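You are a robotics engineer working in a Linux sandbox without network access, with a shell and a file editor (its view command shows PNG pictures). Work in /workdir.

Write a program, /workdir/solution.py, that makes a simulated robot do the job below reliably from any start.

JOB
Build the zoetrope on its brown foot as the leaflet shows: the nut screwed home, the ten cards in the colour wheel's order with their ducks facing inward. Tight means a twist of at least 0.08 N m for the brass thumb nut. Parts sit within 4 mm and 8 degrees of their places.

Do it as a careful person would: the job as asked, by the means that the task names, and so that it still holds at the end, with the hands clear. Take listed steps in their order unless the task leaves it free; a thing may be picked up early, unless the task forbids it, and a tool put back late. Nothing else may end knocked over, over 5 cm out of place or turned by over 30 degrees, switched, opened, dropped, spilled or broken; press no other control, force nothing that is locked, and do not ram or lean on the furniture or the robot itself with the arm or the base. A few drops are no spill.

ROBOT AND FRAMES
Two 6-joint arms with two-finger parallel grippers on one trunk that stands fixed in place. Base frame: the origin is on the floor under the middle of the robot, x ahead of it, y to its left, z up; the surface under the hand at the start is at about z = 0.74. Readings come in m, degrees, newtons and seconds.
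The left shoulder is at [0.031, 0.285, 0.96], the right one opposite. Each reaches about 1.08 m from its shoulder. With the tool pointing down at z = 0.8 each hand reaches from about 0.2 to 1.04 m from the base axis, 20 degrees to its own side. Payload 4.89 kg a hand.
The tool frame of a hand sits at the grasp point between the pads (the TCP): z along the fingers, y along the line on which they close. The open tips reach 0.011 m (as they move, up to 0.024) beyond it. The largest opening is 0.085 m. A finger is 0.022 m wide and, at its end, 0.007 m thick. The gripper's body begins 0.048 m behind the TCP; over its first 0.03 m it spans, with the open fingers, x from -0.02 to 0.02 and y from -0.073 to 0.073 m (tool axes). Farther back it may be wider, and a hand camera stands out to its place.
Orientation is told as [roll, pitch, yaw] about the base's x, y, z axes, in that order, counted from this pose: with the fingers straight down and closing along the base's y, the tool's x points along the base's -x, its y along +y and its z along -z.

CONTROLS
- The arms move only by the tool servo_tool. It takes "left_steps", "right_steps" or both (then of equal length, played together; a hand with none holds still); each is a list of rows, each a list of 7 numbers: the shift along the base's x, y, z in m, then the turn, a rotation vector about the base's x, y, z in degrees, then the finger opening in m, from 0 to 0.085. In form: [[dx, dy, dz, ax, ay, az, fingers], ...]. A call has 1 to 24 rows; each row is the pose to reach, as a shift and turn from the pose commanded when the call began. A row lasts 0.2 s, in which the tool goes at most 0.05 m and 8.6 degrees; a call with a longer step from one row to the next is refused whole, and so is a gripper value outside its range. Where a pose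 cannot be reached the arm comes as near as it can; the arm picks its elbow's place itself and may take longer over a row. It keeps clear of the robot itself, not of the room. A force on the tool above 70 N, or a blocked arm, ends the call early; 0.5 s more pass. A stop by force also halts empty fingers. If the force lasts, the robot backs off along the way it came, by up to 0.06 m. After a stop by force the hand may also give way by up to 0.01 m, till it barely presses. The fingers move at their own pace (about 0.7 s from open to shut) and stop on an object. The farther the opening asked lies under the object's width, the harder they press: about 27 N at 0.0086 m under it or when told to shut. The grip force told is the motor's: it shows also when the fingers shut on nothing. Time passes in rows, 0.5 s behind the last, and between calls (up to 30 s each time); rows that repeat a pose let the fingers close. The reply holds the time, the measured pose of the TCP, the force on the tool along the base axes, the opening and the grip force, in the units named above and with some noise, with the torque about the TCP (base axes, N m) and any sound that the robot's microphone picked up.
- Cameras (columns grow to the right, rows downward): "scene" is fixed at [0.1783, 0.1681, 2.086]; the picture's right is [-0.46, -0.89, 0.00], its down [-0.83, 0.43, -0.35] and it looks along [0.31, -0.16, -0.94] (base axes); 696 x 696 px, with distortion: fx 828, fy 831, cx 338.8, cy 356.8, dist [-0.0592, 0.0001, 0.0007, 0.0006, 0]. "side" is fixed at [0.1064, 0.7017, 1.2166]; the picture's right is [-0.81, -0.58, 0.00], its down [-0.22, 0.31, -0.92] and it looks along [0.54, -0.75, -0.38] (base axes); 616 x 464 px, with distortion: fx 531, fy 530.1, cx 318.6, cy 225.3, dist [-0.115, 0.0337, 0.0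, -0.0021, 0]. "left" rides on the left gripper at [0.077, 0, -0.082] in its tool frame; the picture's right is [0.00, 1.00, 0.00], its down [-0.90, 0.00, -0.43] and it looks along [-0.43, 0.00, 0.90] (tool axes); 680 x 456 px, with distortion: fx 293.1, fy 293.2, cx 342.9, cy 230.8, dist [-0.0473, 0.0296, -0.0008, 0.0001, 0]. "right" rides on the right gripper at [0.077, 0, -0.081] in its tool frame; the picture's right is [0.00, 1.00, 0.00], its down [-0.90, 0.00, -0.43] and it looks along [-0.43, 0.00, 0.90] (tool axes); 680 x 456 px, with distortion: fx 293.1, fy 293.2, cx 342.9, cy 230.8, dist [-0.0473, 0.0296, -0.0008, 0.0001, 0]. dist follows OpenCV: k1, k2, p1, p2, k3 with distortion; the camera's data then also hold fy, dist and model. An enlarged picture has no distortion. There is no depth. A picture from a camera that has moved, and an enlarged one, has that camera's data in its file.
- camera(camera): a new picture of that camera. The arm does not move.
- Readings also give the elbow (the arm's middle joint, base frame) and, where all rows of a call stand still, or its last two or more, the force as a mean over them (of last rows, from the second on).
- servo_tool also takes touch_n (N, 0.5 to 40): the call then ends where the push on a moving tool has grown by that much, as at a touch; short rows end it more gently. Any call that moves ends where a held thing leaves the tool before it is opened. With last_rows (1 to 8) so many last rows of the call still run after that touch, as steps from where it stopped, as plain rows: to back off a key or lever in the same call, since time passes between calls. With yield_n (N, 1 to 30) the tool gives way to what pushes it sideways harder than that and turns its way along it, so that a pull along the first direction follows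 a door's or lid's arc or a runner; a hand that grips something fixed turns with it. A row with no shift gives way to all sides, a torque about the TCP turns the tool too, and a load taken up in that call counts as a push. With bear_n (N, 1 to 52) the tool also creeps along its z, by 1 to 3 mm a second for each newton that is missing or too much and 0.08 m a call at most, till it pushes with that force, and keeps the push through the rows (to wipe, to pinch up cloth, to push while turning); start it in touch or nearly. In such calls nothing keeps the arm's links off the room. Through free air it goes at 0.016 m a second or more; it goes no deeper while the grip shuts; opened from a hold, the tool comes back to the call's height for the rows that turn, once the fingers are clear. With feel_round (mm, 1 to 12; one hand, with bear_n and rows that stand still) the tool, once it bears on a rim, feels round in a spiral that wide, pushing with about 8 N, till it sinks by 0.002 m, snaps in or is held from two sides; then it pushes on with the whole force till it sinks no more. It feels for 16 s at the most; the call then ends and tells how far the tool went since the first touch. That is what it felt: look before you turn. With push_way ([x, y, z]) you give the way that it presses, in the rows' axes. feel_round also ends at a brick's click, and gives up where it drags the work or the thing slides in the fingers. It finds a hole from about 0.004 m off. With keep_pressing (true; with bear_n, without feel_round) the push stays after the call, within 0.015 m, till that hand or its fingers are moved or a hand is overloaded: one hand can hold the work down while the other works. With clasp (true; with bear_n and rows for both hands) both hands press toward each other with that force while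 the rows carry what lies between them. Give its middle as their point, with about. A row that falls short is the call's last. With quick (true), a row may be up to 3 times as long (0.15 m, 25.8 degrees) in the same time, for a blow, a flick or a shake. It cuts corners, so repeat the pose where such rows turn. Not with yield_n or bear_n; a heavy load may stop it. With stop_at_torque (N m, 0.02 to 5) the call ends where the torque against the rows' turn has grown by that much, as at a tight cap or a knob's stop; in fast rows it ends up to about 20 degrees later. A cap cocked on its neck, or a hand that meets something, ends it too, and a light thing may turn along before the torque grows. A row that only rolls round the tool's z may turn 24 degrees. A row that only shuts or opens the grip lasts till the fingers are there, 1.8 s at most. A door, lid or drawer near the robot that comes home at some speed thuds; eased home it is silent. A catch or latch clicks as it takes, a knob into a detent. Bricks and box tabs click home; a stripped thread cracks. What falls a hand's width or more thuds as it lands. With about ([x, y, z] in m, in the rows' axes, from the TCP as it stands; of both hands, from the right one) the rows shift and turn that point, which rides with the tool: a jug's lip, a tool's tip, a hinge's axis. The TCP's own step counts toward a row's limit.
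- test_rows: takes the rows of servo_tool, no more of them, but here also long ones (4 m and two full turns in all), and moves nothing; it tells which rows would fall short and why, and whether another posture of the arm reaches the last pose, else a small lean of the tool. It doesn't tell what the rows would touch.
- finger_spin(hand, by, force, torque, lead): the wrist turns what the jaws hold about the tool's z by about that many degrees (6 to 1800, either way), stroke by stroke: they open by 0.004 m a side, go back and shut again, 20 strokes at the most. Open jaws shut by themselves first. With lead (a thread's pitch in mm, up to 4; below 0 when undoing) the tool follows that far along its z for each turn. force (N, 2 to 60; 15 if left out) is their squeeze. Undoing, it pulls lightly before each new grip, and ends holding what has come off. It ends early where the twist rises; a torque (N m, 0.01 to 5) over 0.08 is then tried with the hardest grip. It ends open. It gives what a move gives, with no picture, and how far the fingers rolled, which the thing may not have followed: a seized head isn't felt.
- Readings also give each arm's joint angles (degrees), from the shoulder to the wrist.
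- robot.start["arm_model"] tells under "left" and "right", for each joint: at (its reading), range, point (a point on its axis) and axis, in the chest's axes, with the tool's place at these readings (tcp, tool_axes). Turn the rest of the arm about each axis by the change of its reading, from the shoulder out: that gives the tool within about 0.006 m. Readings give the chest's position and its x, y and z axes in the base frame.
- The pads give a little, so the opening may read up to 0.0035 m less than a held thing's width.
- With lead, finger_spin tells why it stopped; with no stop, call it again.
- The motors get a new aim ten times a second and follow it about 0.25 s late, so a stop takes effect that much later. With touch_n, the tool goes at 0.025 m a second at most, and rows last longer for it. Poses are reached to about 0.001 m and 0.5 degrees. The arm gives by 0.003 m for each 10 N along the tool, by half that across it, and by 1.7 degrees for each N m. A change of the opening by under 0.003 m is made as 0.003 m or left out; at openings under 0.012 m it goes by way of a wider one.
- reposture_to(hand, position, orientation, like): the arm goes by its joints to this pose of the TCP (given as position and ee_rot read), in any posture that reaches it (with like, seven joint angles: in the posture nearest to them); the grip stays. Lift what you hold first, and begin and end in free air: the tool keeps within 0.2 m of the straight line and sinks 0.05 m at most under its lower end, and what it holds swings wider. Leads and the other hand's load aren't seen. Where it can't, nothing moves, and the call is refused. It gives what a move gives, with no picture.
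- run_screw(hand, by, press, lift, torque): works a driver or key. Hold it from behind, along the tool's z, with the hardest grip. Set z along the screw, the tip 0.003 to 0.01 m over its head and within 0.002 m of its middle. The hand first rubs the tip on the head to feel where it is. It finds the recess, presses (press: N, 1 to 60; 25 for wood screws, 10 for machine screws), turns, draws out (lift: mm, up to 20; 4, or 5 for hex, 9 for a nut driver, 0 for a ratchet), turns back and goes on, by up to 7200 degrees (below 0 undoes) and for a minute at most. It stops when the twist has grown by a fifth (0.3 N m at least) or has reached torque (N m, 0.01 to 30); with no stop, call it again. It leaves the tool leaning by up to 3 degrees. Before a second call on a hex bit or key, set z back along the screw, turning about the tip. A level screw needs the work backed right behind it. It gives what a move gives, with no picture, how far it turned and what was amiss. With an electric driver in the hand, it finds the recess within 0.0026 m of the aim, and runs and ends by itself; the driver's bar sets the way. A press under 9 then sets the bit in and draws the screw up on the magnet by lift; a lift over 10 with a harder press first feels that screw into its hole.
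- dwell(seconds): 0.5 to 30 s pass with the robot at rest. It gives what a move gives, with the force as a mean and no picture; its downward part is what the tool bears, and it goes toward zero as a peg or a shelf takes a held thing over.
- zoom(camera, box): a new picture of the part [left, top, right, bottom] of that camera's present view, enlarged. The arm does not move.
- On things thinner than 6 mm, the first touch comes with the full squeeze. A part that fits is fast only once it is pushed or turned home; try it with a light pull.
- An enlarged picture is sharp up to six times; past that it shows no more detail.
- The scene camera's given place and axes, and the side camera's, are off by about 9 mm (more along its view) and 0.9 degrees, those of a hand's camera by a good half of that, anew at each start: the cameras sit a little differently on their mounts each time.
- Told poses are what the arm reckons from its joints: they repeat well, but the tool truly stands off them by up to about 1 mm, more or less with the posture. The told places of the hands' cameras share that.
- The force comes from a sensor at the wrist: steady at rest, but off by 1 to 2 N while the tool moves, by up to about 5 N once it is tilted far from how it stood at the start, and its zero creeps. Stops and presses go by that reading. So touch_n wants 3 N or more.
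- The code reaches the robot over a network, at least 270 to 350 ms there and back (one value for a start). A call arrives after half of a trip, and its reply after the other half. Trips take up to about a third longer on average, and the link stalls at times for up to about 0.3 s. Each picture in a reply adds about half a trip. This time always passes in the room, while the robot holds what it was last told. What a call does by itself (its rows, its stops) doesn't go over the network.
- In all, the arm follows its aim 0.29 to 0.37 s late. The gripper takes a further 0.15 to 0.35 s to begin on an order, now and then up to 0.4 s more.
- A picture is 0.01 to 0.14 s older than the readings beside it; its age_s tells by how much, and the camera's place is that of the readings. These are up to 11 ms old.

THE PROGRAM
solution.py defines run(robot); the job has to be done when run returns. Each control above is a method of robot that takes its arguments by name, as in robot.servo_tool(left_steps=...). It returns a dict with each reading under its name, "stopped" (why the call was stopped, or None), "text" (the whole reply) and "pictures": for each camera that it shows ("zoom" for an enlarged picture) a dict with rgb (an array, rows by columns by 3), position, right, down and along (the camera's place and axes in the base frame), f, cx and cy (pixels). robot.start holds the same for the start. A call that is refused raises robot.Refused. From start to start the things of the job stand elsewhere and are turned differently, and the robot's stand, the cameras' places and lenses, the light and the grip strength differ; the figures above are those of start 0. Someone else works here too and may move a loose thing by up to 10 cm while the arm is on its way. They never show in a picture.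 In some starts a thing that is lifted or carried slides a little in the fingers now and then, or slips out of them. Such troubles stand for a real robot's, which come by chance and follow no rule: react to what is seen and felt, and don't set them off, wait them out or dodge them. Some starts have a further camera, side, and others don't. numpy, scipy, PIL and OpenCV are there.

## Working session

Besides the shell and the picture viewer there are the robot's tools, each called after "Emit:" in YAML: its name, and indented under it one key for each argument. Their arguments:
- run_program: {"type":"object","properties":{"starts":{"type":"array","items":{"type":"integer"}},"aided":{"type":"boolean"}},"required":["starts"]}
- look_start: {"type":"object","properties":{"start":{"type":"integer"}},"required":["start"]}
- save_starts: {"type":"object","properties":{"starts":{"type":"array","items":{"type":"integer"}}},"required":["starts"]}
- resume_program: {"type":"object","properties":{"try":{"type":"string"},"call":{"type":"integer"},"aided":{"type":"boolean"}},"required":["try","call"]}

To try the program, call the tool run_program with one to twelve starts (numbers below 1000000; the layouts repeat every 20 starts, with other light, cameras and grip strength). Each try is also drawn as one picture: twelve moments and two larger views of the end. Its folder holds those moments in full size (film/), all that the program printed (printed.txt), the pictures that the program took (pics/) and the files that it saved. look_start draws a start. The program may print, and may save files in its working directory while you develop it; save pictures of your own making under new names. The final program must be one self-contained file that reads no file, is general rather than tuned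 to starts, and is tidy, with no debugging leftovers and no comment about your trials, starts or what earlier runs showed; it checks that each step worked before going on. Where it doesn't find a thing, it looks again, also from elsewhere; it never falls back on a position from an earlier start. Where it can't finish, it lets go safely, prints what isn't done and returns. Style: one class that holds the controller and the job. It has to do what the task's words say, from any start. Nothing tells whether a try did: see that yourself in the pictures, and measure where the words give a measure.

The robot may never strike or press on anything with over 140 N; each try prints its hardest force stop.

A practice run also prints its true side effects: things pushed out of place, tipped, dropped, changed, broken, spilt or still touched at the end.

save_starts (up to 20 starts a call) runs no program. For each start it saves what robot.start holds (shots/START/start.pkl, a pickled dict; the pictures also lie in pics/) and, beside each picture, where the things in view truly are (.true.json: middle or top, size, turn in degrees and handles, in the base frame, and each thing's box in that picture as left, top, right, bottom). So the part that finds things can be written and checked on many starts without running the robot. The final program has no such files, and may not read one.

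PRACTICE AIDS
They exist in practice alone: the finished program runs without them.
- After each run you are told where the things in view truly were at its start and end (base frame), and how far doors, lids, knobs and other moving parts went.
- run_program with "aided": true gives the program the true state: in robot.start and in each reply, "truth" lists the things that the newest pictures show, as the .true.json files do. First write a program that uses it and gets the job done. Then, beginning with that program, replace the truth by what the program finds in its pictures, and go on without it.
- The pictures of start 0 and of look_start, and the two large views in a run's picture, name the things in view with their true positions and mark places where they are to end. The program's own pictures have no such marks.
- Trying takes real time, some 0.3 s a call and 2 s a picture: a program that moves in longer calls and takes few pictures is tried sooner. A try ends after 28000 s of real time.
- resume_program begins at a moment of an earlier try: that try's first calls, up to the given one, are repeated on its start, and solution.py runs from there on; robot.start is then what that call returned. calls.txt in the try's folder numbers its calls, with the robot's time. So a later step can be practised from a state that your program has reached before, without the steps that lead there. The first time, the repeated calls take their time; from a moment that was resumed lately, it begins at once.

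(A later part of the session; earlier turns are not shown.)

```bash
cd /workdir/dev; cat src/a_head.py src/a_parts.py
```

```text
"""Builds the zoetrope: bead, disc, washer, nut, ten cards and band, in the leaflet's order.

All places are in the board's frame: origin at the middle of the mat's top, x toward the
leaflet, y toward the colour wheel. The mat's printed grid gives each hand camera's pose in
that frame, and every part is measured where it lies and again in the hand.
"""
from types import SimpleNamespace

import cv2
import numpy as np
from scipy.ndimage import uniform_filter
from scipy.optimize import least_squares, linear_sum_assignment
from scipy.spatial.transform import Rotation

HANDS = ("left", "right")
SIDE = {"left": 1.0, "right": -1.0}
DOWN = np.diag([-1.0, 1.0, -1.0])
UP = np.array([0.0, 0.0, 1.0])
WIDE = 0.085

# The kit, in metres.
BOARD_THICKNESS = 0.016
MAT = np.array([0.164, 0.399])
CELL = np.array([0.049697, 0.049875])
MAT_COLOUR = np.array([0.787, 1.0, 1.243])
FOOT_PLACE, FOOT_RADIUS, FOOT_TOP = np.array([-0.06, 0.0, 0.0]), 0.055, 0.026
SHOULDER, THREAD_START, TIP, TIP_RADIUS = 0.088, 0.095, 0.101, 0.0021
NUT_TORQUE, STROKE = 0.12, 276.0
PARTS = {  # heights: of its wall's edges, of the fingertips on it, and of its underside when mounted
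    "bead": SimpleNamespace(radius=0.011, height=0.014, hole=0.0043, wall=(0.0, 0.014), pinch=0.005, seat=0.026),
    "disc": SimpleNamespace(radius=0.014, height=0.040, hole=0.0043, wall=(0.005, 0.04), pinch=0.017, seat=0.040),
    "washer": SimpleNamespace(radius=0.013, height=0.008, hole=0.0043, wall=(0.0, 0.008), pinch=0.002, seat=0.080),
    "nut": SimpleNamespace(radius=0.0128, height=0.014, hole=0.0033, wall=(0.0046, 0.0134), pinch=0.004, seat=0.089),
}
DISC_RADIUS, RIM, SLOT_RADIUS, SLOT_FLOOR = 0.079, 0.015, 0.066, 0.005
BAND_OUTER, BAND_INNER, BAND_HEIGHT, BAND_PINCH = 0.0746, 0.0721, 0.024, 0.009
CARD_WIDTH, CARD_THICKNESS, CARD_HEIGHT, CARD_PINCH = 0.036, 0.0024, 0.072, 0.030
DRUM = PARTS["disc"].seat
BAND_SEAT, CARD_TOPS = DRUM + RIM, DRUM + SLOT_FLOOR + CARD_HEIGHT
STATION = -90.0  # the bearing from the spindle at which the cards are put in
RACK_CORNERS, RACK_TOP, RACK_FLOOR = np.array([[-0.116, -0.351], [0.064, -0.118]]), 0.016, 0.004
RACK_ROWS = {-0.1: (-0.175, -0.235, -0.295), -0.025: (-0.145, -0.205, -0.265, -0.325), 0.05: (-0.175, -0.235, -0.295)}
PEGS = ((0.08, 0.035), (0.08, 0.105))
WHEEL = np.array([-0.0785, 0.3385, 0.0])
COLOURS = {  # redness and blueness on a card; brightness, redness and blueness on the wheel
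    "red": ((1.00, -0.12), (-0.34, 0.77, -0.05)), "orange": ((0.59, -0.73), (0.18, 0.26, -0.34)),
    "yellow": ((0.24, -0.95), (0.44, -0.01, -0.45)), "green": ((-0.56, -0.68), (0.40, -0.53, -0.59)),
    "teal": ((-0.95, -0.08), (0.41, -0.87, -0.01)), "blue": ((-0.61, 0.38), (0.25, -0.49, 0.25)),
    "purple": ((0.35, 0.60), (-0.15, 0.34, 0.57)), "pink": ((0.41, 0.19), (0.28, 0.16, 0.15)),
    "brown": ((0.37, -0.43), (-0.12, 0.30, -0.33)), "white": ((0.00, 0.00), (0.47, -0.03, 0.04)),
}


# ---------------------------------------------------------------- geometry

def pose(position=(0, 0, 0), rotation=np.eye(3)):
    matrix = np.eye(4)
    matrix[:3, :3] = rotation
    matrix[:3, 3] = position
    return matrix


def turn(yaw=0.0, roll=0.0, pitch=0.0):
    return Rotation.from_euler("xyz", [roll, pitch, yaw], degrees=True).as_matrix()


def tool_pose(position, yaw=0.0, roll=0.0, pitch=0.0):
    return pose(position, turn(yaw, roll, pitch) @ DOWN)


def tool_angles(tool):
    """Yaw, roll and pitch of a tool pose."""
    roll, pitch, yaw = Rotation.from_matrix(tool[:3, :3] @ DOWN).as_euler("xyz", degrees=True)
    return np.array([yaw, roll, pitch])


def motion(six):
    """The pose for a shift and a rotation vector."""
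    return pose(six[:3], Rotation.from_rotvec(six[3:6]).as_matrix())


def six_of(matrix):
    return np.r_[matrix[:3, 3], Rotation.from_matrix(matrix[:3, :3]).as_rotvec()]


def shifted(matrix, shift):
    return pose(shift) @ matrix


def apply(matrix, points):
    return np.asarray(points) @ matrix[:3, :3].T + matrix[:3, 3]


def inverse(matrix):
    return pose(-matrix[:3, :3].T @ matrix[:3, 3], matrix[:3, :3].T)


def heading(degrees):
    angle = np.radians(degrees)
    return np.stack([np.cos(angle), np.sin(angle), np.zeros_like(angle)], -1)


def bearing(vector):
    return np.degrees(np.arctan2(vector[1], vector[0]))


def wrap(degrees, period=360.0):
    return (degrees + period / 2) % period - period / 2


def tilt_of(matrix):
    return np.degrees(np.arccos(np.clip(matrix[2, 2], -1, 1)))


def segment(start, end, step):
    """An outline, as rows of point and tangent, along a straight line."""
    start, end = np.asarray(start, float), np.asarray(end, float)
    length = np.linalg.norm(end - start)
    count = max(2, int(round(length / step)))
    points = start + (np.arange(count)[:, None] + 0.5) / count * (end - start)
    return np.hstack([points, np.tile((end - start) / length, (count, 1))])


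def circle(radius, height, count=72):
    angles = np.arange(count) * 360.0 / count
    return np.hstack([radius * heading(angles) + height * UP, heading(angles + 90)])


def grid_outline():
    """The mat's printed lines, without their crossings."""
    xs, ys = np.arange(-3, 4) * CELL[0] - 0.00025, (np.arange(16) - 7.5) * CELL[1] - 0.00025
    lines = [segment((x, a + 0.004, 0), (x, b - 0.004, 0), 0.006) for x in xs for a, b in zip(ys, ys[1:])]
    lines += [segment((a + 0.004, y, 0), (b - 0.004, y, 0), 0.006) for y in ys for a, b in zip(xs, xs[1:])]
    return np.vstack(lines)


# ---------------------------------------------------------------- pictures

def make_view(picture):
    """A picture with its camera's pose as the robot tells it."""
    u, _, v = np.linalg.svd(np.array([picture["right"], picture["down"], picture["along"]]).T)
    told = pose(picture["position"], u @ v)
    return SimpleNamespace(rgb=np.asarray(picture["rgb"], np.float32), told=told, pose=told, f=picture["f"],
                           centre=np.array([picture["cx"], picture["cy"]]) - 0.5, hidden=None, white=None)


def project(view, points):
    local = (np.asarray(points) - view.pose[:3, 3]) @ view.pose[:3, :3]
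    return local[..., :2] / np.maximum(local[..., 2:], 1e-4) * view.f + view.centre


def sample(image, pixels, outside=np.nan):
    flat = np.clip(pixels, -9, 9999).astype(np.float32).reshape(-1, pixels.shape[-2], 2)
    values = cv2.remap(image, flat, None, cv2.INTER_LINEAR, borderValue=[outside] * 4)
    return values.reshape(pixels.shape[:-1] + image.shape[2:])


def in_sight(view, pixels):
    """Whether these pixels lie in the picture and clear of the camera's own gripper."""
    hidden = view.hidden if view.hidden is not None else np.zeros(view.rgb.shape[:2], np.float32)
    return sample(hidden, pixels, 1.0) < 0.01


def plane_points(middle, half, step):
    """A level raster of points round a middle."""
    xs, ys = (np.arange(-round(h / step), round(h / step) + 1) * step for h in half)
    return np.stack([*np.meshgrid(xs, ys, indexing="ij"), np.zeros((len(xs), len(ys)))], -1) + middle


def blueness(rgb):
    return (rgb[..., 2] - rgb[..., 0]) / (rgb[..., 2] + rgb[..., 0] + 20)


def find_lines(profile, offsets, scale):
    """Where a thin bright line on blue crosses each profile, and whether one does."""
    flank = np.maximum(3.0, 0.0016 * scale)[:, None]
    left, middle, right = profile(offsets - flank), profile(offsets), profile(offsets + flank)
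    on_mat = (blueness(left) > 0.07) & (blueness(right) > 0.07) & (np.abs(left - right).max(-1) < 25)
    strength = np.nan_to_num(np.where(on_mat, middle[..., 0] - np.maximum(left[..., 0], right[..., 0]), 0))
    found = offsets[np.arange(len(offsets)), strength.argmax(1)]
    for _ in range(2):
        near = found[:, None] + np.linspace(-1, 1, 15) * flank
        red = np.nan_to_num(profile(near)[..., 0])
        red -= np.maximum(red[:, :1], red[:, -1:])
        red = np.clip(red - 0.15 * red.max(1, keepdims=True), 0, None) + 1e-6
        found = (red * near).sum(1) / red.sum(1)
    return found, strength.max(1) > 10


def match_outline(view, outline, placement, reach, finder):
    """Pairs outline points with image features that lie within reach, across the outline."""
    points = apply(placement, outline[:, :3])
    pixels = project(view, points)
    seen = in_sight(view, pixels[None])[0]
    outline, points, pixels = outline[seen], points[seen], pixels[seen]
    if not len(points):
        return None
    along = project(view, points + 1e-4 * outline[:, 3:6] @ placement[:3, :3].T) - pixels
    along /= np.linalg.norm(along, axis=1, keepdims=True) + 1e-12
    across = along[:, ::-1] * [-1, 1]
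    scale = view.f / ((points - view.pose[:3, 3]) @ view.pose[:3, 2])

    def profile(offsets):
        line = pixels[:, None] + offsets[..., None] * across[:, None]
        return sum(sample(view.rgb, line + k * along[:, None]) for k in (-1.5, 0, 1.5)) / 3

    span = np.maximum(reach * scale, 2.0)
    found, good = finder(profile, span[:, None] * np.linspace(-1, 1, 41), scale)
    return SimpleNamespace(view=view, points=outline[good, :3], across=across[good], scale=scale[good],
                           pixels=(pixels + found[:, None] * across)[good], looked=len(points))


def fit_outline(views, outline, guess, slack, reaches, finder, start=None):
    """Refines a thing's pose so that its outline meets the pictures.

    slack holds the expected errors of the guess along and about its own axes (m, degrees).
    Returns the pose, how many points agree with it, and their share of those in sight.
    """
    slack = np.r_[slack[:3], np.radians(slack[3:])]
    change = np.zeros(6) if start is None else six_of(inverse(guess) @ start) / slack
    for reach in reaches:
        placement = guess @ motion(change * slack)
        matches = [match_outline(view, outline(view, placement) if callable(outline) else outline,
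                                 placement, reach, finder) for view in views]
        matches = [m for m in matches if m is not None]
        if sum(len(m.points) for m in matches) < 12:
            return guess, 0, 0.0
        noise = np.concatenate([np.maximum(0.3, 0.15 * reach * m.scale) for m in matches])

        def misses(trial):
            there = guess @ motion(trial * slack)
            return np.concatenate([((project(m.view, apply(there, m.points)) - m.pixels) * m.across).sum(1)
                                   for m in matches]) / noise

        for _ in range(6):
            error = misses(change)
            slopes = np.stack([(misses(change + 1e-3 * axis) - error) / 1e-3 for axis in np.eye(6)], 1)
            weighted = slopes.T * (0.25 / (1 + error ** 2) ** 1.5)
            change = change - np.linalg.solve(weighted @ slopes + np.eye(6), weighted @ error + change)
    agree = int((np.abs(misses(change)) < 2).sum())
    return guess @ motion(change * slack), agree, agree / sum(m.looked for m in matches)


def best_of(fits):
    return max(fits, key=lambda fit: fit[2])


# ---------------------------------------------------------------- the parts in pictures

def white_of(view):
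    """The colour that a grey as bright as the mat would have in this view."""
    pixels = project(view, plane_points(np.zeros(3), MAT, 0.005))
    colours = sample(view.rgb, pixels, 0.0)[in_sight(view, pixels)]
    colours = colours[blueness(colours) > 0.08]
    return (np.median(colours, 0) + 8) / MAT_COLOUR if len(colours) > 30 else np.full(3, 150.0)


def tones(view, rgb):
    """Brightness, redness and blueness on a log scale, free of the exposure and the colour cast."""
    level = np.log((rgb + 8) / view.white)
    return level[..., 1], level[..., 0] - level[..., 1], level[..., 2] - level[..., 1]


def ramp(value, zero, one):
    return np.clip((value - zero) / (one - zero), 0, 1)


def likeness(view, rgb, name):
    """How well colours suit a part, from 0 to 1."""
    light, red, blue = tones(view, rgb)
    if name == "bead":
        return ramp(light, 0.1, 0.3) * ramp(np.hypot(red, blue), 0.22, 0.12)
    if name == "washer":
        return (0.6 + 0.4 * ramp(light, -0.1, -0.3)) * ramp(np.hypot(red, blue), 0.22, 0.12)
    if name == "nut":
        return ramp(blue, -0.65, -0.85) * ramp(red, 0.55, 0.45)
    if name == "band":
        return ramp(red, 0.45, 0.75) * ramp(blue, -0.4, -0.25)
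    return ramp(light, -0.05, 0.2) * ramp(red - blue, -0.15, -0.02)


def ring_mean(image, inner, outer, step):
    reach = int(outer / step) + 1
    distance = np.hypot(*np.mgrid[-reach:reach + 1, -reach:reach + 1]) * step
    kernel = ((distance >= inner) & (distance <= outer)).astype(np.float32)
    return cv2.filter2D(image.astype(np.float32), -1, kernel / kernel.sum())


def darkness(rgb, size):
    """How much darker than its surroundings each pixel of a thin feature is."""
    green = np.log(rgb[..., 1] + 8)
    return cv2.morphologyEx(green, cv2.MORPH_BLACKHAT, np.ones((size, size), np.uint8))


def score_map(view, name, points, step):
    """How much each point of a level raster looks like the middle of the part's top."""
    pixels = project(view, points)
    seen = in_sight(view, pixels)
    rgb = sample(view.rgb, pixels, 0.0)
    like = likeness(view, rgb, name) * seen
    if name == "band":
        score = 1.5 * (ring_mean(like, 0.070, 0.078, step) - ring_mean(like, 0, 0.05, step))
        return score, ring_mean(seen, 0.07, 0.078, step) > 0.6
    if name == "disc":
        slots = ramp(darkness(rgb, 5), 0.05, 0.3) * seen
        score = 2 * (ring_mean(slots, 0.062, 0.071, step) - ring_mean(slots, 0.02, 0.048, step))
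        return score * ring_mean(like, 0, 0.052, step), ring_mean(seen, 0.06, 0.07, step) > 0.7
    part = PARTS[name]
    score = ring_mean(like, part.hole + 0.001, part.radius - 0.001, step)
    score -= ring_mean(like, part.radius + 0.004, part.radius + 0.008, step)
    score -= (0.2 if name == "washer" else 0.6) * ring_mean(like, 0, part.hole - 0.001, step)
    if name == "washer":
        score *= 1 - 0.6 * (np.linalg.norm((points - WHEEL)[..., :2], axis=-1) < 0.02)
    return score, ring_mean(seen, 0, part.radius, step) > 0.95


def terrain(points, with_disc):
    """The height of what a loose thing would lie on at each of these places."""
    flat = points[..., :2]
    floor = np.where((np.abs(flat) < MAT + 0.002).all(-1), 0.0, -BOARD_THICKNESS)
    floor[((flat > RACK_CORNERS[0]) & (flat < RACK_CORNERS[1])).all(-1)] = RACK_TOP
    floor[np.linalg.norm(flat - FOOT_PLACE[:2], axis=-1) < FOOT_RADIUS] = DRUM + SLOT_FLOOR if with_disc else FOOT_TOP
    return floor


def candidates(views, name, with_disc, middle=(0, 0), half=(0.3, 0.5)):
    """The likeliest places for a part, best first."""
    step = 0.002 if name in ("band", "disc") else 0.001
    top = {"band": BAND_HEIGHT / 2, "disc": RIM}.get(name) or PARTS[name].height
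    points = plane_points(np.array([*middle[:2], top]), half, step)
    floors = terrain(points, with_disc)
    score = np.zeros(floors.shape, np.float32)
    for floor in np.unique(floors):
        maps = [score_map(view, name, points + floor * UP, step) for view in views]
        total = sum(np.clip(score, 0, None) ** 2 * seen for score, seen in maps)
        score[floors == floor] = np.sqrt(total / np.maximum(sum(seen for _, seen in maps), 1))[floors == floor]
    peaks = np.argwhere((score == cv2.dilate(score, np.ones((25, 25), np.uint8))) & (score > 0.15))
    peaks = sorted(peaks.tolist(), key=lambda peak: -score[peak[0], peak[1]])
    print('   cand', name, [((points[i, j][:2] * 1000).round().tolist(), floors[i, j], round(float(score[i, j]), 2)) for i, j in peaks[:3]])  #DBG
    return [points[i, j] + (floors[i, j] - top) * UP for i, j in peaks]


def edge_finder(measure=None, least=0.06):
    """Finds the step in each profile: any change of colour, or a fall of the measure from inside to outside."""
    def finder(profile, offsets, scale):
        inside, outside = profile(offsets - 1), profile(offsets + 1)
        if measure is None:
            step = np.linalg.norm(np.log((inside + 30) / (outside + 30)), axis=-1)
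        else:
            step = measure(inside) - measure(outside)
        step = np.nan_to_num(step)
        rows = np.arange(len(step))
        best = (step * np.exp(-0.5 * np.linspace(-1, 1, step.shape[1]) ** 2)).argmax(1)
        weight = np.clip(step - 0.6 * step[rows, best, None], 0, None) + 1e-9
        weight *= np.abs(offsets - offsets[rows, best, None]) < 2.5
        good = (step[rows, best] > least) & (best > 0) & (best < step.shape[1] - 1)
        return (weight * offsets).sum(1) / weight.sum(1), good
    return finder


def brightness(rgb):
    return np.log(rgb.mean(-1) + 30)


def redness(rgb):
    return np.log((rgb[..., 0] + 20) / (rgb[..., 1] + 20))


def reversed_outline(outline):
    return outline * [1, 1, 1, -1, -1, -1]


def wall_faces_camera(view, placement, outline):
    camera = apply(inverse(placement), view.pose[:3, 3])
    return ((camera - outline[:, :3])[:, :2] * outline[:, :2]).sum(1) > 0


def ring_outline(name):
    part = PARTS[name]

    def outline(view, placement):
        lower, upper = (circle(part.radius, height) for height in part.wall)
        return np.vstack([upper, circle(part.hole, part.height, 36), lower[wall_faces_camera(view, placement, lower)]])
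    return outline


def band_outline(view, placement):
    """The edges between the band's red and what lies behind it."""
    outer, inner = circle(BAND_OUTER, 0, 180), reversed_outline(circle(BAND_INNER, 0, 180))
    outer[:, 2] = np.where(wall_faces_camera(view, placement, outer), 0, BAND_HEIGHT)
    inner[:, 2] = np.where(wall_faces_camera(view, placement, inner), BAND_HEIGHT, 0)
    return np.vstack([outer, inner])


def decagon(apothem, height, half=0.015, step=0.004):
    """The middle stretch of each of ten sides, the first of which faces along x."""
    side = segment((apothem, -half, height), (apothem, half, height), step)
    return np.vstack([np.hstack([side[:, :3] @ turn(36 * k).T, side[:, 3:] @ turn(36 * k).T]) for k in range(10)])


def disc_outline():
    """The edges of the rim's bright top, of the slots below it and of the hub's hole."""
    falling = [decagon(0.075, RIM), decagon(0.0633, RIM), decagon(0.0646, RIM - 0.002)]
    rising = [decagon(0.056, RIM), decagon(0.0687, RIM), decagon(0.0674, RIM - 0.002),
              circle(PARTS["disc"].hole, PARTS["disc"].height, 36)]
    return np.vstack(falling + [reversed_outline(edge) for edge in rising])


def leanings(degrees):
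    """No lean, and a lean by each of these angles toward eight sides."""
    return [np.eye(3)] + [Rotation.from_rotvec(angle * heading(way), degrees=True).as_matrix()
                          for angle in degrees for way in range(0, 360, 45)]


def raster(*ranges):
    """The motions for every combination of shifts along x, y, z (m) and turns about them (degrees)."""
    six = np.stack(np.meshgrid(*ranges, indexing="ij"), -1).reshape(-1, 6).astype(float)
    motions = np.tile(np.eye(4), (len(six), 1, 1))
    motions[:, :3, 3], motions[:, :3, :3] = six[:, :3], Rotation.from_rotvec(six[:, 3:], degrees=True).as_matrix()
    return motions


def spread(half, step):
    return np.arange(-round(half / step), round(half / step) + 1) * step


def placed(places, points):
    """The points as they lie for each of many poses."""
    return points @ places[:, :3, :3].transpose(0, 2, 1) + places[:, None, :3, 3]


def best_guess(view, outline, guesses, width, normal=UP, plain=False):
    """The guess whose outline, which lies across this normal, runs along the most change of colour.

    With plain, only those points count that have one and the same colour on their inner side.
    """
    scale = view.f / ((guesses[len(guesses) // 2, :3, 3] - view.pose[:3, 3]) @ view.pose[:3, 2])
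    level = cv2.GaussianBlur(np.log(view.rgb + 30), (0, 0), max(0.7, 0.4 * width * scale))
    outward = width * np.cross(outline[:, 3:], normal)
    scores = []
    for batch in np.array_split(guesses, len(guesses) // 2000 + 1):
        pixels = [project(view, placed(batch, outline[:, :3] + side)) for side in (-outward, outward)]
        inside, outside = (sample(level, side) for side in pixels)
        score = np.tanh(np.linalg.norm(inside - outside, axis=-1) / 0.25) * in_sight(view, pixels[0])
        if plain:
            score *= np.exp(-np.square((inside - np.median(inside, 1, keepdims=True)) / 0.25).sum(-1))
        scores.append(np.nan_to_num(score).mean(1))
    return guesses[np.concatenate(scores).argmax()]


def fit_ring(view, name, guess, slack, motions):
    outline = ring_outline(name)
    start = best_guess(view, outline(view, guess)[::2], guess @ motions, 0.0007)
    return fit_outline([view], outline, guess, slack, (0.002, 0.001, 0.0007), edge_finder(), start)


def card_outline():
    """The edges round the coloured part of a card's face: its foot, its sides and the white oval's rim."""
    x, y, angles = CARD_WIDTH / 2, CARD_THICKNESS / 2, np.radians(np.arange(190, 351, 8))
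    oval = np.c_[0.0165 * np.cos(angles), np.full(len(angles), y), 0.0418 + 0.0225 * np.sin(angles)]
    along = np.gradient(oval, axis=0)
    return np.vstack([segment((-x, y, 0.003), (-x, y, CARD_HEIGHT), 0.002), segment((x, y, CARD_HEIGHT), (x, y, 0.003), 0.002),
                      segment((x - 0.003, y, 0), (0.003 - x, y, 0), 0.001),
                      np.hstack([oval, along / np.linalg.norm(along, axis=1, keepdims=True)])])


def fit_card(view, guess, motions, slack):
    outline = card_outline()
    start = best_guess(view, outline, guess @ motions, 0.0008, np.array([0, 1.0, 0]), plain=True)
    return fit_outline([view], outline[outline[:, 2] < 0.04], guess, slack, (0.0015, 0.001, 0.0006),
                       edge_finder(least=0.03), start)


def card_colour(view, place, heights):
    """Redness and blueness of a card's face at these heights on it, or None if they are not in sight."""
    points = [[x, CARD_THICKNESS / 2, z] for x in np.linspace(-0.014, 0.014, 9) for z in heights]
    pixels = project(view, apply(place, points))[None]
    colours = sample(view.rgb, pixels)[in_sight(view, pixels)]
    return np.array(tones(view, np.median(colours, 0))[1:]) if len(colours) > 5 else None


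def name_colours(samples, kind):
    """Gives each of ten samples its own colour's name; also returns the worst mismatch."""
    known = np.array([values[kind] for values in COLOURS.values()])
    cost = np.linalg.norm(np.array(samples)[:, None] - known, axis=-1)
    rows, columns = linear_sum_assignment(cost ** 2)
    return [list(COLOURS)[k] for k in columns], cost[rows, columns].max()


def fit_band(views, guess, slack):
    return fit_outline(views, band_outline, guess, slack, (0.016, 0.008, 0.004, 0.002, 0.001),
                       edge_finder(redness, 0.12))


def fit_disc(view, guess, slack):
    """The disc's pose: first roughly by the dark slots, then exactly by the edges."""
    scale = view.f / ((guess[:3, 3] - view.pose[:3, 3]) @ view.pose[:3, 2])
    dark = cv2.GaussianBlur(ramp(darkness(view.rgb, int(0.008 * scale) | 1), 0.05, 0.5), (0, 0), 0.0008 * scale)
    slots = decagon(SLOT_RADIUS, RIM - 0.002, 0.018, 0.006)[:, :3]
    dividers = SLOT_RADIUS / np.cos(np.radians(18)) * heading(np.arange(18, 360, 36)) + RIM * UP

    def ranked(places):
        slot, divider = (sample(dark, project(view, placed(places, marks)), 0.0).mean(1) for marks in (slots, dividers))
        return places[np.argsort(0.3 * divider - slot)]

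    shifts = spread(slack[0], 0.002)
    level = raster(shifts, shifts, 0, 0, 0, range(-18, 18, 4))
    starts = [ranked(guess @ pose(rotation=lean) @ level)[:3] for lean in leanings([10] if slack[3] > 4 else [])]
    fits = []
    for place in ranked(np.concatenate(starts))[:8]:
        for size in (1.0, 1.0, 1.0, 0.5, 0.5):
            steps = np.minimum(slack, size * np.array([0.001, 0.001, 0.002, 1.5, 1.5, 1.5]))
            place = ranked(place @ raster(*np.outer(steps, [0, -1, 1])))[0]
        turned = guess @ pose(rotation=turn(bearing((inverse(guess) @ place)[:3, 0])))
        fits.append(fit_outline([view], disc_outline(), turned, slack, (0.0015, 0.001, 0.0006, 0.0006),
                                edge_finder(brightness, 0.02), place))
        if fits[-1][2] > 0.6:
            break
    return best_of(fits)
```

```bash
cd /workdir/dev; cat src/a_search.py src/b_robot.py
```

```text
# ---------------------------------------------------------------- a card that has fallen

CARD_MIDDLE = pose([0, 0, CARD_HEIGHT / 2])


def card_likeness(view, colour):
    """How well each pixel suits a card's colour, however pale; colours that fill the view count for little."""
    light, red, blue = tones(view, cv2.GaussianBlur(view.rgb, (0, 0), 1.0))
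    known = np.array(COLOURS[colour][0])
    share = np.clip((red * known[0] + blue * known[1]) / (known @ known + 1e-6), 0.5, 1.3)
    like = np.exp(-((red - share * known[0]) ** 2 + (blue - share * known[1]) ** 2) / 0.2 ** 2)
    bins = tuple(np.clip((tone + 2) / step, 0, 59).astype(int) for tone, step in ((light, 0.15), (red, 0.07), (blue, 0.07)))
    counts = np.zeros((60, 60, 60))
    np.add.at(counts, bins, 1.0 / like.size)
    common = uniform_filter(counts, 3)[bins] * 27
    return (like / (1 + (common / 0.06) ** 2) * (1 - view.hidden)).astype(np.float32)


def card_rim(inset=0.0, step=0.004):
    """A card's edges round its middle."""
    corners = np.array([[-1, 0, -1], [-1, 0, 1], [1, 0, 1], [1, 0, -1]]) * [CARD_WIDTH / 2 - inset, 0, CARD_HEIGHT / 2 - inset]
    return np.vstack([segment(corners[k - 1], corners[k], step) for k in range(4)])


def card_scores(views, images, places):
    """How well the card's colour ends at its edges, for each of many poses of its middle."""
    inside, outside = card_rim(0.004, 0.007)[:, :3], card_rim(-0.005, 0.009)[:, :3]
    inside = inside[np.abs(inside[:, 2]) > 0.02]
    total = 0.0
    for view, image in zip(views, images):
        sight = places[:, :3, 3] - view.pose[:3, 3]
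        facing = np.abs((sight * places[:, :3, 1]).sum(1)) / np.linalg.norm(sight, axis=1)
        within, round_it = (sample(image, project(view, placed(places, points)), 0.0).mean(1) for points in (inside, outside))
        total = total + np.sqrt(facing) * (within - round_it)
    return total / len(views)


def search_card(views, colour, middle):
    """The pose of the middle of a card that lies anyhow near a place, and how well it matches."""
    sharp = [card_likeness(view, colour) for view in views]
    soft, blurred = ([cv2.GaussianBlur(image, (0, 0), size * view.f / 0.25) for view, image in zip(views, sharp)]
                     for size in (0.003, 0.01))
    points = np.concatenate([plane_points(np.r_[middle[:2], z], (0.18, 0.18), 0.006) for z in np.arange(0, 0.09, 0.012)])
    votes = sum(np.sqrt(sample(image, project(view, points), 0.0)) for view, image in zip(views, blurred)).ravel()
    points = points.reshape(-1, 3)
    turns = np.array([pose(rotation=turn(yaw, roll) @ turn(pitch=spin)) for roll in range(0, 91, 18)
                      for yaw in range(0, 360, 20 if roll < 70 else 45 if roll < 90 else 360) for spin in range(0, 180, 20)])
    shifts = raster(*[spread(0.012, 0.012)] * 3, 0, 0, 0)
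    fits = []
    for _ in range(3):
        peak = points[votes.argmax()]
        votes[np.linalg.norm((points - peak) * [1, 1, 0.4], axis=1) < 0.025] = 0
        places = (pose(peak) @ shifts[:, None] @ turns).reshape(-1, 4, 4)
        scores = np.concatenate([card_scores(views, soft, batch) for batch in np.array_split(places, 8)])
        for place in places[np.argsort(-scores)[:60:6]]:
            for size in (1.0, 1.0, 0.6, 0.6, 0.3, 0.3):
                trials = place @ raster(*np.outer(size * np.array([0.005] * 3 + [10] * 3), [0, -1, 1]))
                place = trials[card_scores(views, soft if size > 0.5 else sharp, trials).argmax()]
            place, _, share = fit_outline(views, card_rim(step=0.002), place, [0.004] * 3 + [8] * 3,
                                          (0.004, 0.003, 0.002, 0.002), edge_finder())
            fits.append((place, share, share * card_scores(views, sharp, place[None])[0]))
    return best_of(fits)


# ---------------------------------------------------------------- the gripper's shape

def tip_reach(opening):
    """How far the fingertips reach beyond the tool point."""
    return float(np.interp(opening, [0.025, 0.04, 0.055, 0.07, 0.085], [0.0245, 0.0233, 0.0208, 0.017, 0.0112]))


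def finger_boxes(opening):
    """Boxes round the fingers and their links: lower and upper corner in the tool's frame."""
    tip, inner = tip_reach(opening), opening / 2
    one_side = [((-0.011, inner, tip - 0.040), (0.011, inner + 0.008, tip)),
                ((-0.011, inner, tip - 0.040), (0.011, inner + 0.015, tip - 0.008)),
                ((-0.018, inner, tip - 0.055), (0.018, inner + 0.024, tip - 0.032)),
                ((-0.020, 0.0, -0.080), (0.020, 0.5 * inner + 0.052, tip - 0.052))]
    return [np.array(box) * [1, side, 1] for box in one_side for side in (-1, 1)]


def box_corners(box):
    return np.array([[x, y, z] for x in box[:, 0] for y in box[:, 1] for z in box[:, 2]])


def other_hand(hand):
    return HANDS[1 - HANDS.index(hand)]


def thickness_of(name):
    """How thick a part is where it is gripped."""
    return {"band": BAND_OUTER - BAND_INNER, "card": CARD_THICKNESS}.get(name) or 2 * PARTS[name].radius


def opening_for(name):
    return {"band": 0.024, "card": 0.018}.get(name) or thickness_of(name) + 0.016


def grips(name, place):
    """The tool poses in which a part can be taken, each with a cost."""
    tip = tip_reach(0)
    if name == "band":
        wall = np.array([(BAND_OUTER + BAND_INNER) / 2, 0, BAND_HEIGHT - BAND_PINCH + tip])
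        return [(place @ pose(rotation=turn(way)) @ tool_pose(wall, yaw), 0.0)
                for way in range(0, 360, 10) for yaw in (-90, 90)]
    options = []
    for lean in (0,) if name == "disc" else (0, -8, -16, -24):
        corner = 0.011 * np.sin(np.radians(abs(lean)))
        reach = tool_pose([1.2 * corner, 0, max(PARTS[name].pinch, corner + 0.0005)], pitch=lean) @ pose([0, 0, -tip])
        options += [(place @ pose(rotation=turn(yaw)) @ reach, 0.04 * abs(lean) + 0.3 * (lean != 0))
                    for yaw in range(0, 360, 15)]
    return options


def between_pads(held):
    """A round part's pose in the tool's frame once the pads have centred and squared it."""
    axis = held[:3, 2] * [1, 0, 1] / np.hypot(held[0, 2], held[2, 2])
    return pose(held[:3, 3] * [1, 0, 1], np.c_[np.cross([0, 1.0, 0], axis), [0, 1, 0], axis])


def slot_pose(drum, way):
    """The pose for a card in the slot nearest to this bearing: duck inward, leaning in a little."""
    step = 36 * round((way - bearing(drum[:3, 0])) / 36)
    slot = drum @ pose(rotation=turn(step)) @ pose([SLOT_RADIUS, 0, SLOT_FLOOR + 0.004], turn(90))
    return slot @ pose(rotation=turn(roll=-2.3)) @ pose([0, 0, -0.004])


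class Zoetrope:
    """The controller of both arms and the job."""

    def __init__(self, robot):
        self.robot = robot
        self.state = robot.start
        self.grid = grid_outline()
        self.opening = {hand: WIDE for hand in HANDS}
        self.told_mount = {hand: inverse(self.told_tool(hand)) @ make_view(robot.start["pictures"][hand]).told
                           for hand in HANDS}
        self.mount = dict(self.told_mount)
        self.board = {}
        self.held = {hand: None for hand in HANDS}
        self.survey = []
        self.axis = FOOT_PLACE.copy()
        self.likely = {}
        self.loose = {}
        self.rack = {}
        self.done = []

    # ------------------------------------------------------------ moving

    def told_tool(self, hand):
        roll, pitch, yaw = self.state[hand + "_ee_rot"]
        return tool_pose(self.state[hand + "_position"], yaw, roll, pitch)

    def tool(self, hand):
        return inverse(self.board[hand]) @ self.told_tool(hand)

    def play(self, hand, path, **options):
        """Runs the tool through poses of the board's frame; returns why it stopped early, if it did."""
        origin = self.told_tool(hand)
        path = [self.board[hand] @ place for place in path]
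        for first in range(0, len(path), 24):
            rows = [[*(place[:3, 3] - origin[:3, 3]),
                     *Rotation.from_matrix(place[:3, :3] @ origin[:3, :3].T).as_rotvec(degrees=True),
                     self.opening[hand]] for place in path[first:first + 24]]
            self.state = self.robot.servo_tool(**{hand + "_steps": np.array(rows).tolist()}, **options)
            if self.state["stopped"]:
                self.say(hand, 'STOP ' + self.state["stopped"][:110])  #DBG
                return self.state["stopped"]
            origin = path[first:first + 24][-1]
        return None

    def move(self, hand, *goals, step=0.04, settle=1, **options):
        """Goes to each goal in a straight line, turning the wrist the way that keeps within its range."""
        path, here = [], self.tool(hand)
        for goal in goals:
            start, end = (np.r_[place[:3, 3], tool_angles(place)] for place in (here, goal))
            way = end - start
            count = int(max(1, np.ceil(np.linalg.norm(way[:3]) / step), np.ceil(np.linalg.norm(way[3:]) / 7.5)))
            path += [tool_pose(row[:3], *row[3:]) for row in np.linspace(start, end, count + 1)[1:]]
            here = goal
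        return self.play(hand, path + path[-1:] * settle, **options)

    def set_fingers(self, hand, opening):
        self.opening[hand] = opening
        self.held[hand] = None
        self.state = self.robot.servo_tool(**{hand + "_steps": [[0, 0, 0, 0, 0, 0, opening]] * 2})

    def width(self, hand):
        return self.state[hand + "_grip_width"]

    def rise(self, hand, height):
        """The present tool pose, raised to at least this height."""
        here = self.tool(hand)
        return shifted(here, UP * max(0, height - here[2, 3]))

    def wrist_middle(self, hand, position):
        """The yaw at which the wrist stands in the middle of its range."""
        way = apply(self.board[hand], position)[:2] - [0.06, 0.42 * SIDE[hand]]
        offset = np.degrees(np.arcsin(0.134 / max(np.linalg.norm(way), 0.2)))
        return bearing(way) + SIDE[hand] * offset - bearing(self.board[hand][:3, 0])

    def twist(self, hand, tool):
        return abs(tool_angles(tool)[0] - self.wrist_middle(hand, tool[:3, 3]))

    def spare_reach(self, hand, tool):
        """How much farther from its shoulder the arm could put this tool pose."""
        told = self.board[hand] @ tool
        wrist = told[:3, 3] - 0.242 * told[:3, 2] - [0.06, 0.42 * SIDE[hand], 0.96]
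        level = np.sqrt(max(wrist[0] ** 2 + wrist[1] ** 2 - 0.134 ** 2, 0))
        return 0.817 - np.hypot(level - 0.1, wrist[2])

    def within_reach(self, hand, tool):
        """The same pose, drawn toward the shoulder as far as it needs."""
        shoulder = apply(inverse(self.board[hand]), [0.06, 0.42 * SIDE[hand], 0])
        inward = (shoulder - tool[:3, 3]) * [1, 1, 0]
        while self.spare_reach(hand, tool) < 0.015:
            tool = shifted(tool, 0.005 * inward / np.linalg.norm(inward))
        return tool

    def park(self, hand):
        self.move(hand, self.within_reach(hand, self.rise(hand, 0.18)),
                  tool_pose([-0.1, 0.3 * SIDE[hand], 0.23]), settle=0)

    def travel(self, hand, goal, height=0.16, apart=0.26, **options):
        """Goes up to a clear height, over to the goal and down to it, with the other arm out of the way."""
        if np.linalg.norm((self.tool(other_hand(hand)) - goal)[:2, 3]) < apart:
            self.make_room(other_hand(hand), goal)
        over = shifted(goal, UP * max(0, height - goal[2, 3]))
        return self.move(hand, self.within_reach(hand, self.rise(hand, height)),
                         self.within_reach(hand, over), goal, **options)

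    def make_room(self, hand, place):
        y = SIDE[hand] * max(0.3, SIDE[hand] * place[1, 3] + 0.3)
        self.move(hand, self.within_reach(hand, self.rise(hand, 0.18)), tool_pose([-0.1, y, 0.23]), settle=0)

    def viewpoint(self, hand, camera, yaw=0.0, roll=0.0, pitch=0.0):
        """The tool pose that puts the hand's camera at this place."""
        tool = tool_pose((0, 0, 0), yaw, roll, pitch)
        return shifted(tool, camera - apply(tool, self.mount[hand][:3, 3]))

    # ------------------------------------------------------------ looking

    def snap(self, hand, box=(0, 0, 680, 456)):
        """A picture from a hand's camera, with its pose in the board's frame."""
        view = make_view(self.robot.zoom(camera=hand, box=[int(edge) for edge in box])["pictures"]["zoom"])
        view.tool = inverse(self.board[hand]) @ view.told @ inverse(self.told_mount[hand])
        view.pose = view.tool @ self.mount[hand]
        view.hidden = np.zeros(view.rgb.shape[:2], np.float32)
        for box in finger_boxes(self.state[hand + "_grip_width"]):
            corners = np.clip(project(view, apply(view.tool, box_corners(box))), -9999, 9999)
            cv2.fillConvexPoly(view.hidden, cv2.convexHull(corners.astype(np.int32)), 1.0)
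        return view

    def register(self, hand, view, reaches=(0.004, 0.002, 0.001)):
        """Corrects a view's pose, and with it the board's place for this arm, by the mat's grid."""
        slack = reaches[0] * np.array([1, 1, 1, 100, 100, 100])
        change, agree, _ = fit_outline([view], self.grid, np.eye(4), slack, reaches, find_lines)
        if agree < 100:
            return False
        view.pose, view.tool = inverse(change) @ view.pose, inverse(change) @ view.tool
        self.board[hand] = self.board[hand] @ change
        return True

    def look(self, hand):
        view = self.snap(hand)
        self.register(hand, view)
        view.white = white_of(view)
        return view

    def close_up(self, hand, view, point, half):
        """An enlarged picture of what lies within half of a point of the view just taken."""
        size = np.clip(half * view.f / ((point - view.pose[:3, 3]) @ view.pose[:3, 2]) / 228, 1 / 6, 1)
        size = size * np.array([340, 228])
        middle = np.clip(project(view, point), size, [680, 456] - size)
        near = self.snap(hand, [*(middle - size), *(middle + size)])
        near.white = view.white
        return near

    # ------------------------------------------------------------ board and cameras

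    def rough_board(self, views):
        """The pose of the mat-sized rectangle that holds the most blue."""
        step, best = 0.005, (-np.inf, None)
        flat = plane_points(np.zeros(3), (0.65, 0.85), step)
        for yaw in range(-44, 45, 2):
            frame = pose([0.7, 0, 0.74 + BOARD_THICKNESS], turn(yaw))
            points = apply(frame, flat)
            blue = sum(np.nan_to_num((blueness(sample(view.rgb, project(view, points))) > 0.1) * 1.0)
                       for view in views)
            score = cv2.blur(blue, tuple(int(2 * half / step) | 1 for half in MAT[::-1]))
            if score.max() > best[0]:
                best = score.max(), frame @ pose(flat.reshape(-1, 3)[score.argmax()])
        return best[1]

    def lock_on_grid(self, hand, view):
        """Finds the grid from a rough guess, and the right cell of it by the mat's rim."""
        fits = [fit_outline([view], self.grid, pose([x, y, 0]), [0.02, 0.02, 0.01, 1, 1, 3],
                            (0.02, 0.012, 0.006, 0.002), find_lines)
                for x in (0, -0.017, 0.017) for y in (0, -0.017, 0.017)]
        change, agree, _ = max(fits, key=lambda fit: fit[1])
        if agree < 150:
            return False
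        flat = plane_points(np.zeros(3), MAT + 0.1, 0.005)
        pixels = project(view, apply(change, flat))
        blue = (blueness(sample(view.rgb, pixels, 0.0)) > 0.1) - 0.1
        blue *= in_sight(view, pixels)
        cells = [CELL * (i, j) for i in (0, -1, 1) for j in (0, -1, 1, -2, 2)]
        cell = max(cells, key=lambda shift: blue[(np.abs(flat[..., :2] - shift) < MAT).all(-1)].sum())
        change = change @ pose([*cell, 0])
        view.pose, view.tool = inverse(change) @ view.pose, inverse(change) @ view.tool
        self.board[hand] = self.board[hand] @ change
        return self.register(hand, view)

    def calibrate(self, hand):
        """Finds the board, and how the camera truly sits on the hand, from views with the wrist turned."""
        side = SIDE[hand]
        for x, y in ((-0.02, 0.2), (-0.08, 0.15), (0.02, 0.25)):
            self.move(hand, self.within_reach(hand, tool_pose([x, y * side, 0.27])))
            views = [self.snap(hand)]
            if self.lock_on_grid(hand, views[0]):
                break
        else:
            raise RuntimeError("the mat's grid was not found")
        self.survey.append(views[0])
        views = []
        middle = self.within_reach(hand, tool_pose([-0.03, 0.09 * side, 0.2]))[:3, 3]
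        for angles in ((0, 0, 0), (0, 22, 0), (0, -22, 0), (100 * side, 0, 0), (-100 * side, 0, 0)):
            self.move(hand, tool_pose(middle, *angles), settle=2)
            view = self.snap(hand)
            if self.register(hand, view, (0.018, 0.01, 0.004, 0.002, 0.001)):
                views.append(view)
                if len(views) > 2:
                    self.solve_mount(hand, views)
        if len(views) < 4:
            raise RuntimeError(f"the {hand} camera could not be calibrated")
        self.survey += views
        for view in self.survey:
            view.white = white_of(view)

    def solve_mount(self, hand, views):
        tools = [view.told @ inverse(self.told_mount[hand]) for view in views]
        board = self.board[hand]

        def misses(change):
            mount, frame = self.told_mount[hand] @ motion(change[:6]), board @ motion(change[6:])
            errors = [six_of(inverse(frame @ view.pose) @ tool @ mount) for tool, view in zip(tools, views)]
            return np.r_[(np.array(errors) / np.repeat([0.0003, 0.001], 3)).ravel(), change[:6] / 0.01]

        fit = least_squares(misses, np.zeros(12), x_scale=0.001, loss="soft_l1")
        self.mount[hand] = self.told_mount[hand] @ motion(fit.x[:6])
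        self.board[hand] = board @ motion(fit.x[6:])

    def set_up(self):
        pictures = self.robot.start["pictures"]
        board = self.rough_board([make_view(pictures[name]) for name in ("left", "right", "scene")])
        self.board = {hand: board for hand in HANDS}
        self.park("right")
        for hand in HANDS:
            self.calibrate(hand)
            self.park(hand)

    def say(self, hand, *text):  #DBG
        t = self.tool(hand); l = self.state  #DBG
        print('[%d %.0fs]' % (getattr(self.robot, 'k', 0), l['time_s']), hand[0], *text, '| tcp', (t[:3, 3] * 1000).round(1), tool_angles(t).round(1), 'F', l[hand + '_wrist_force'], 'w', l[hand + '_grip_width'])  #DBG
```

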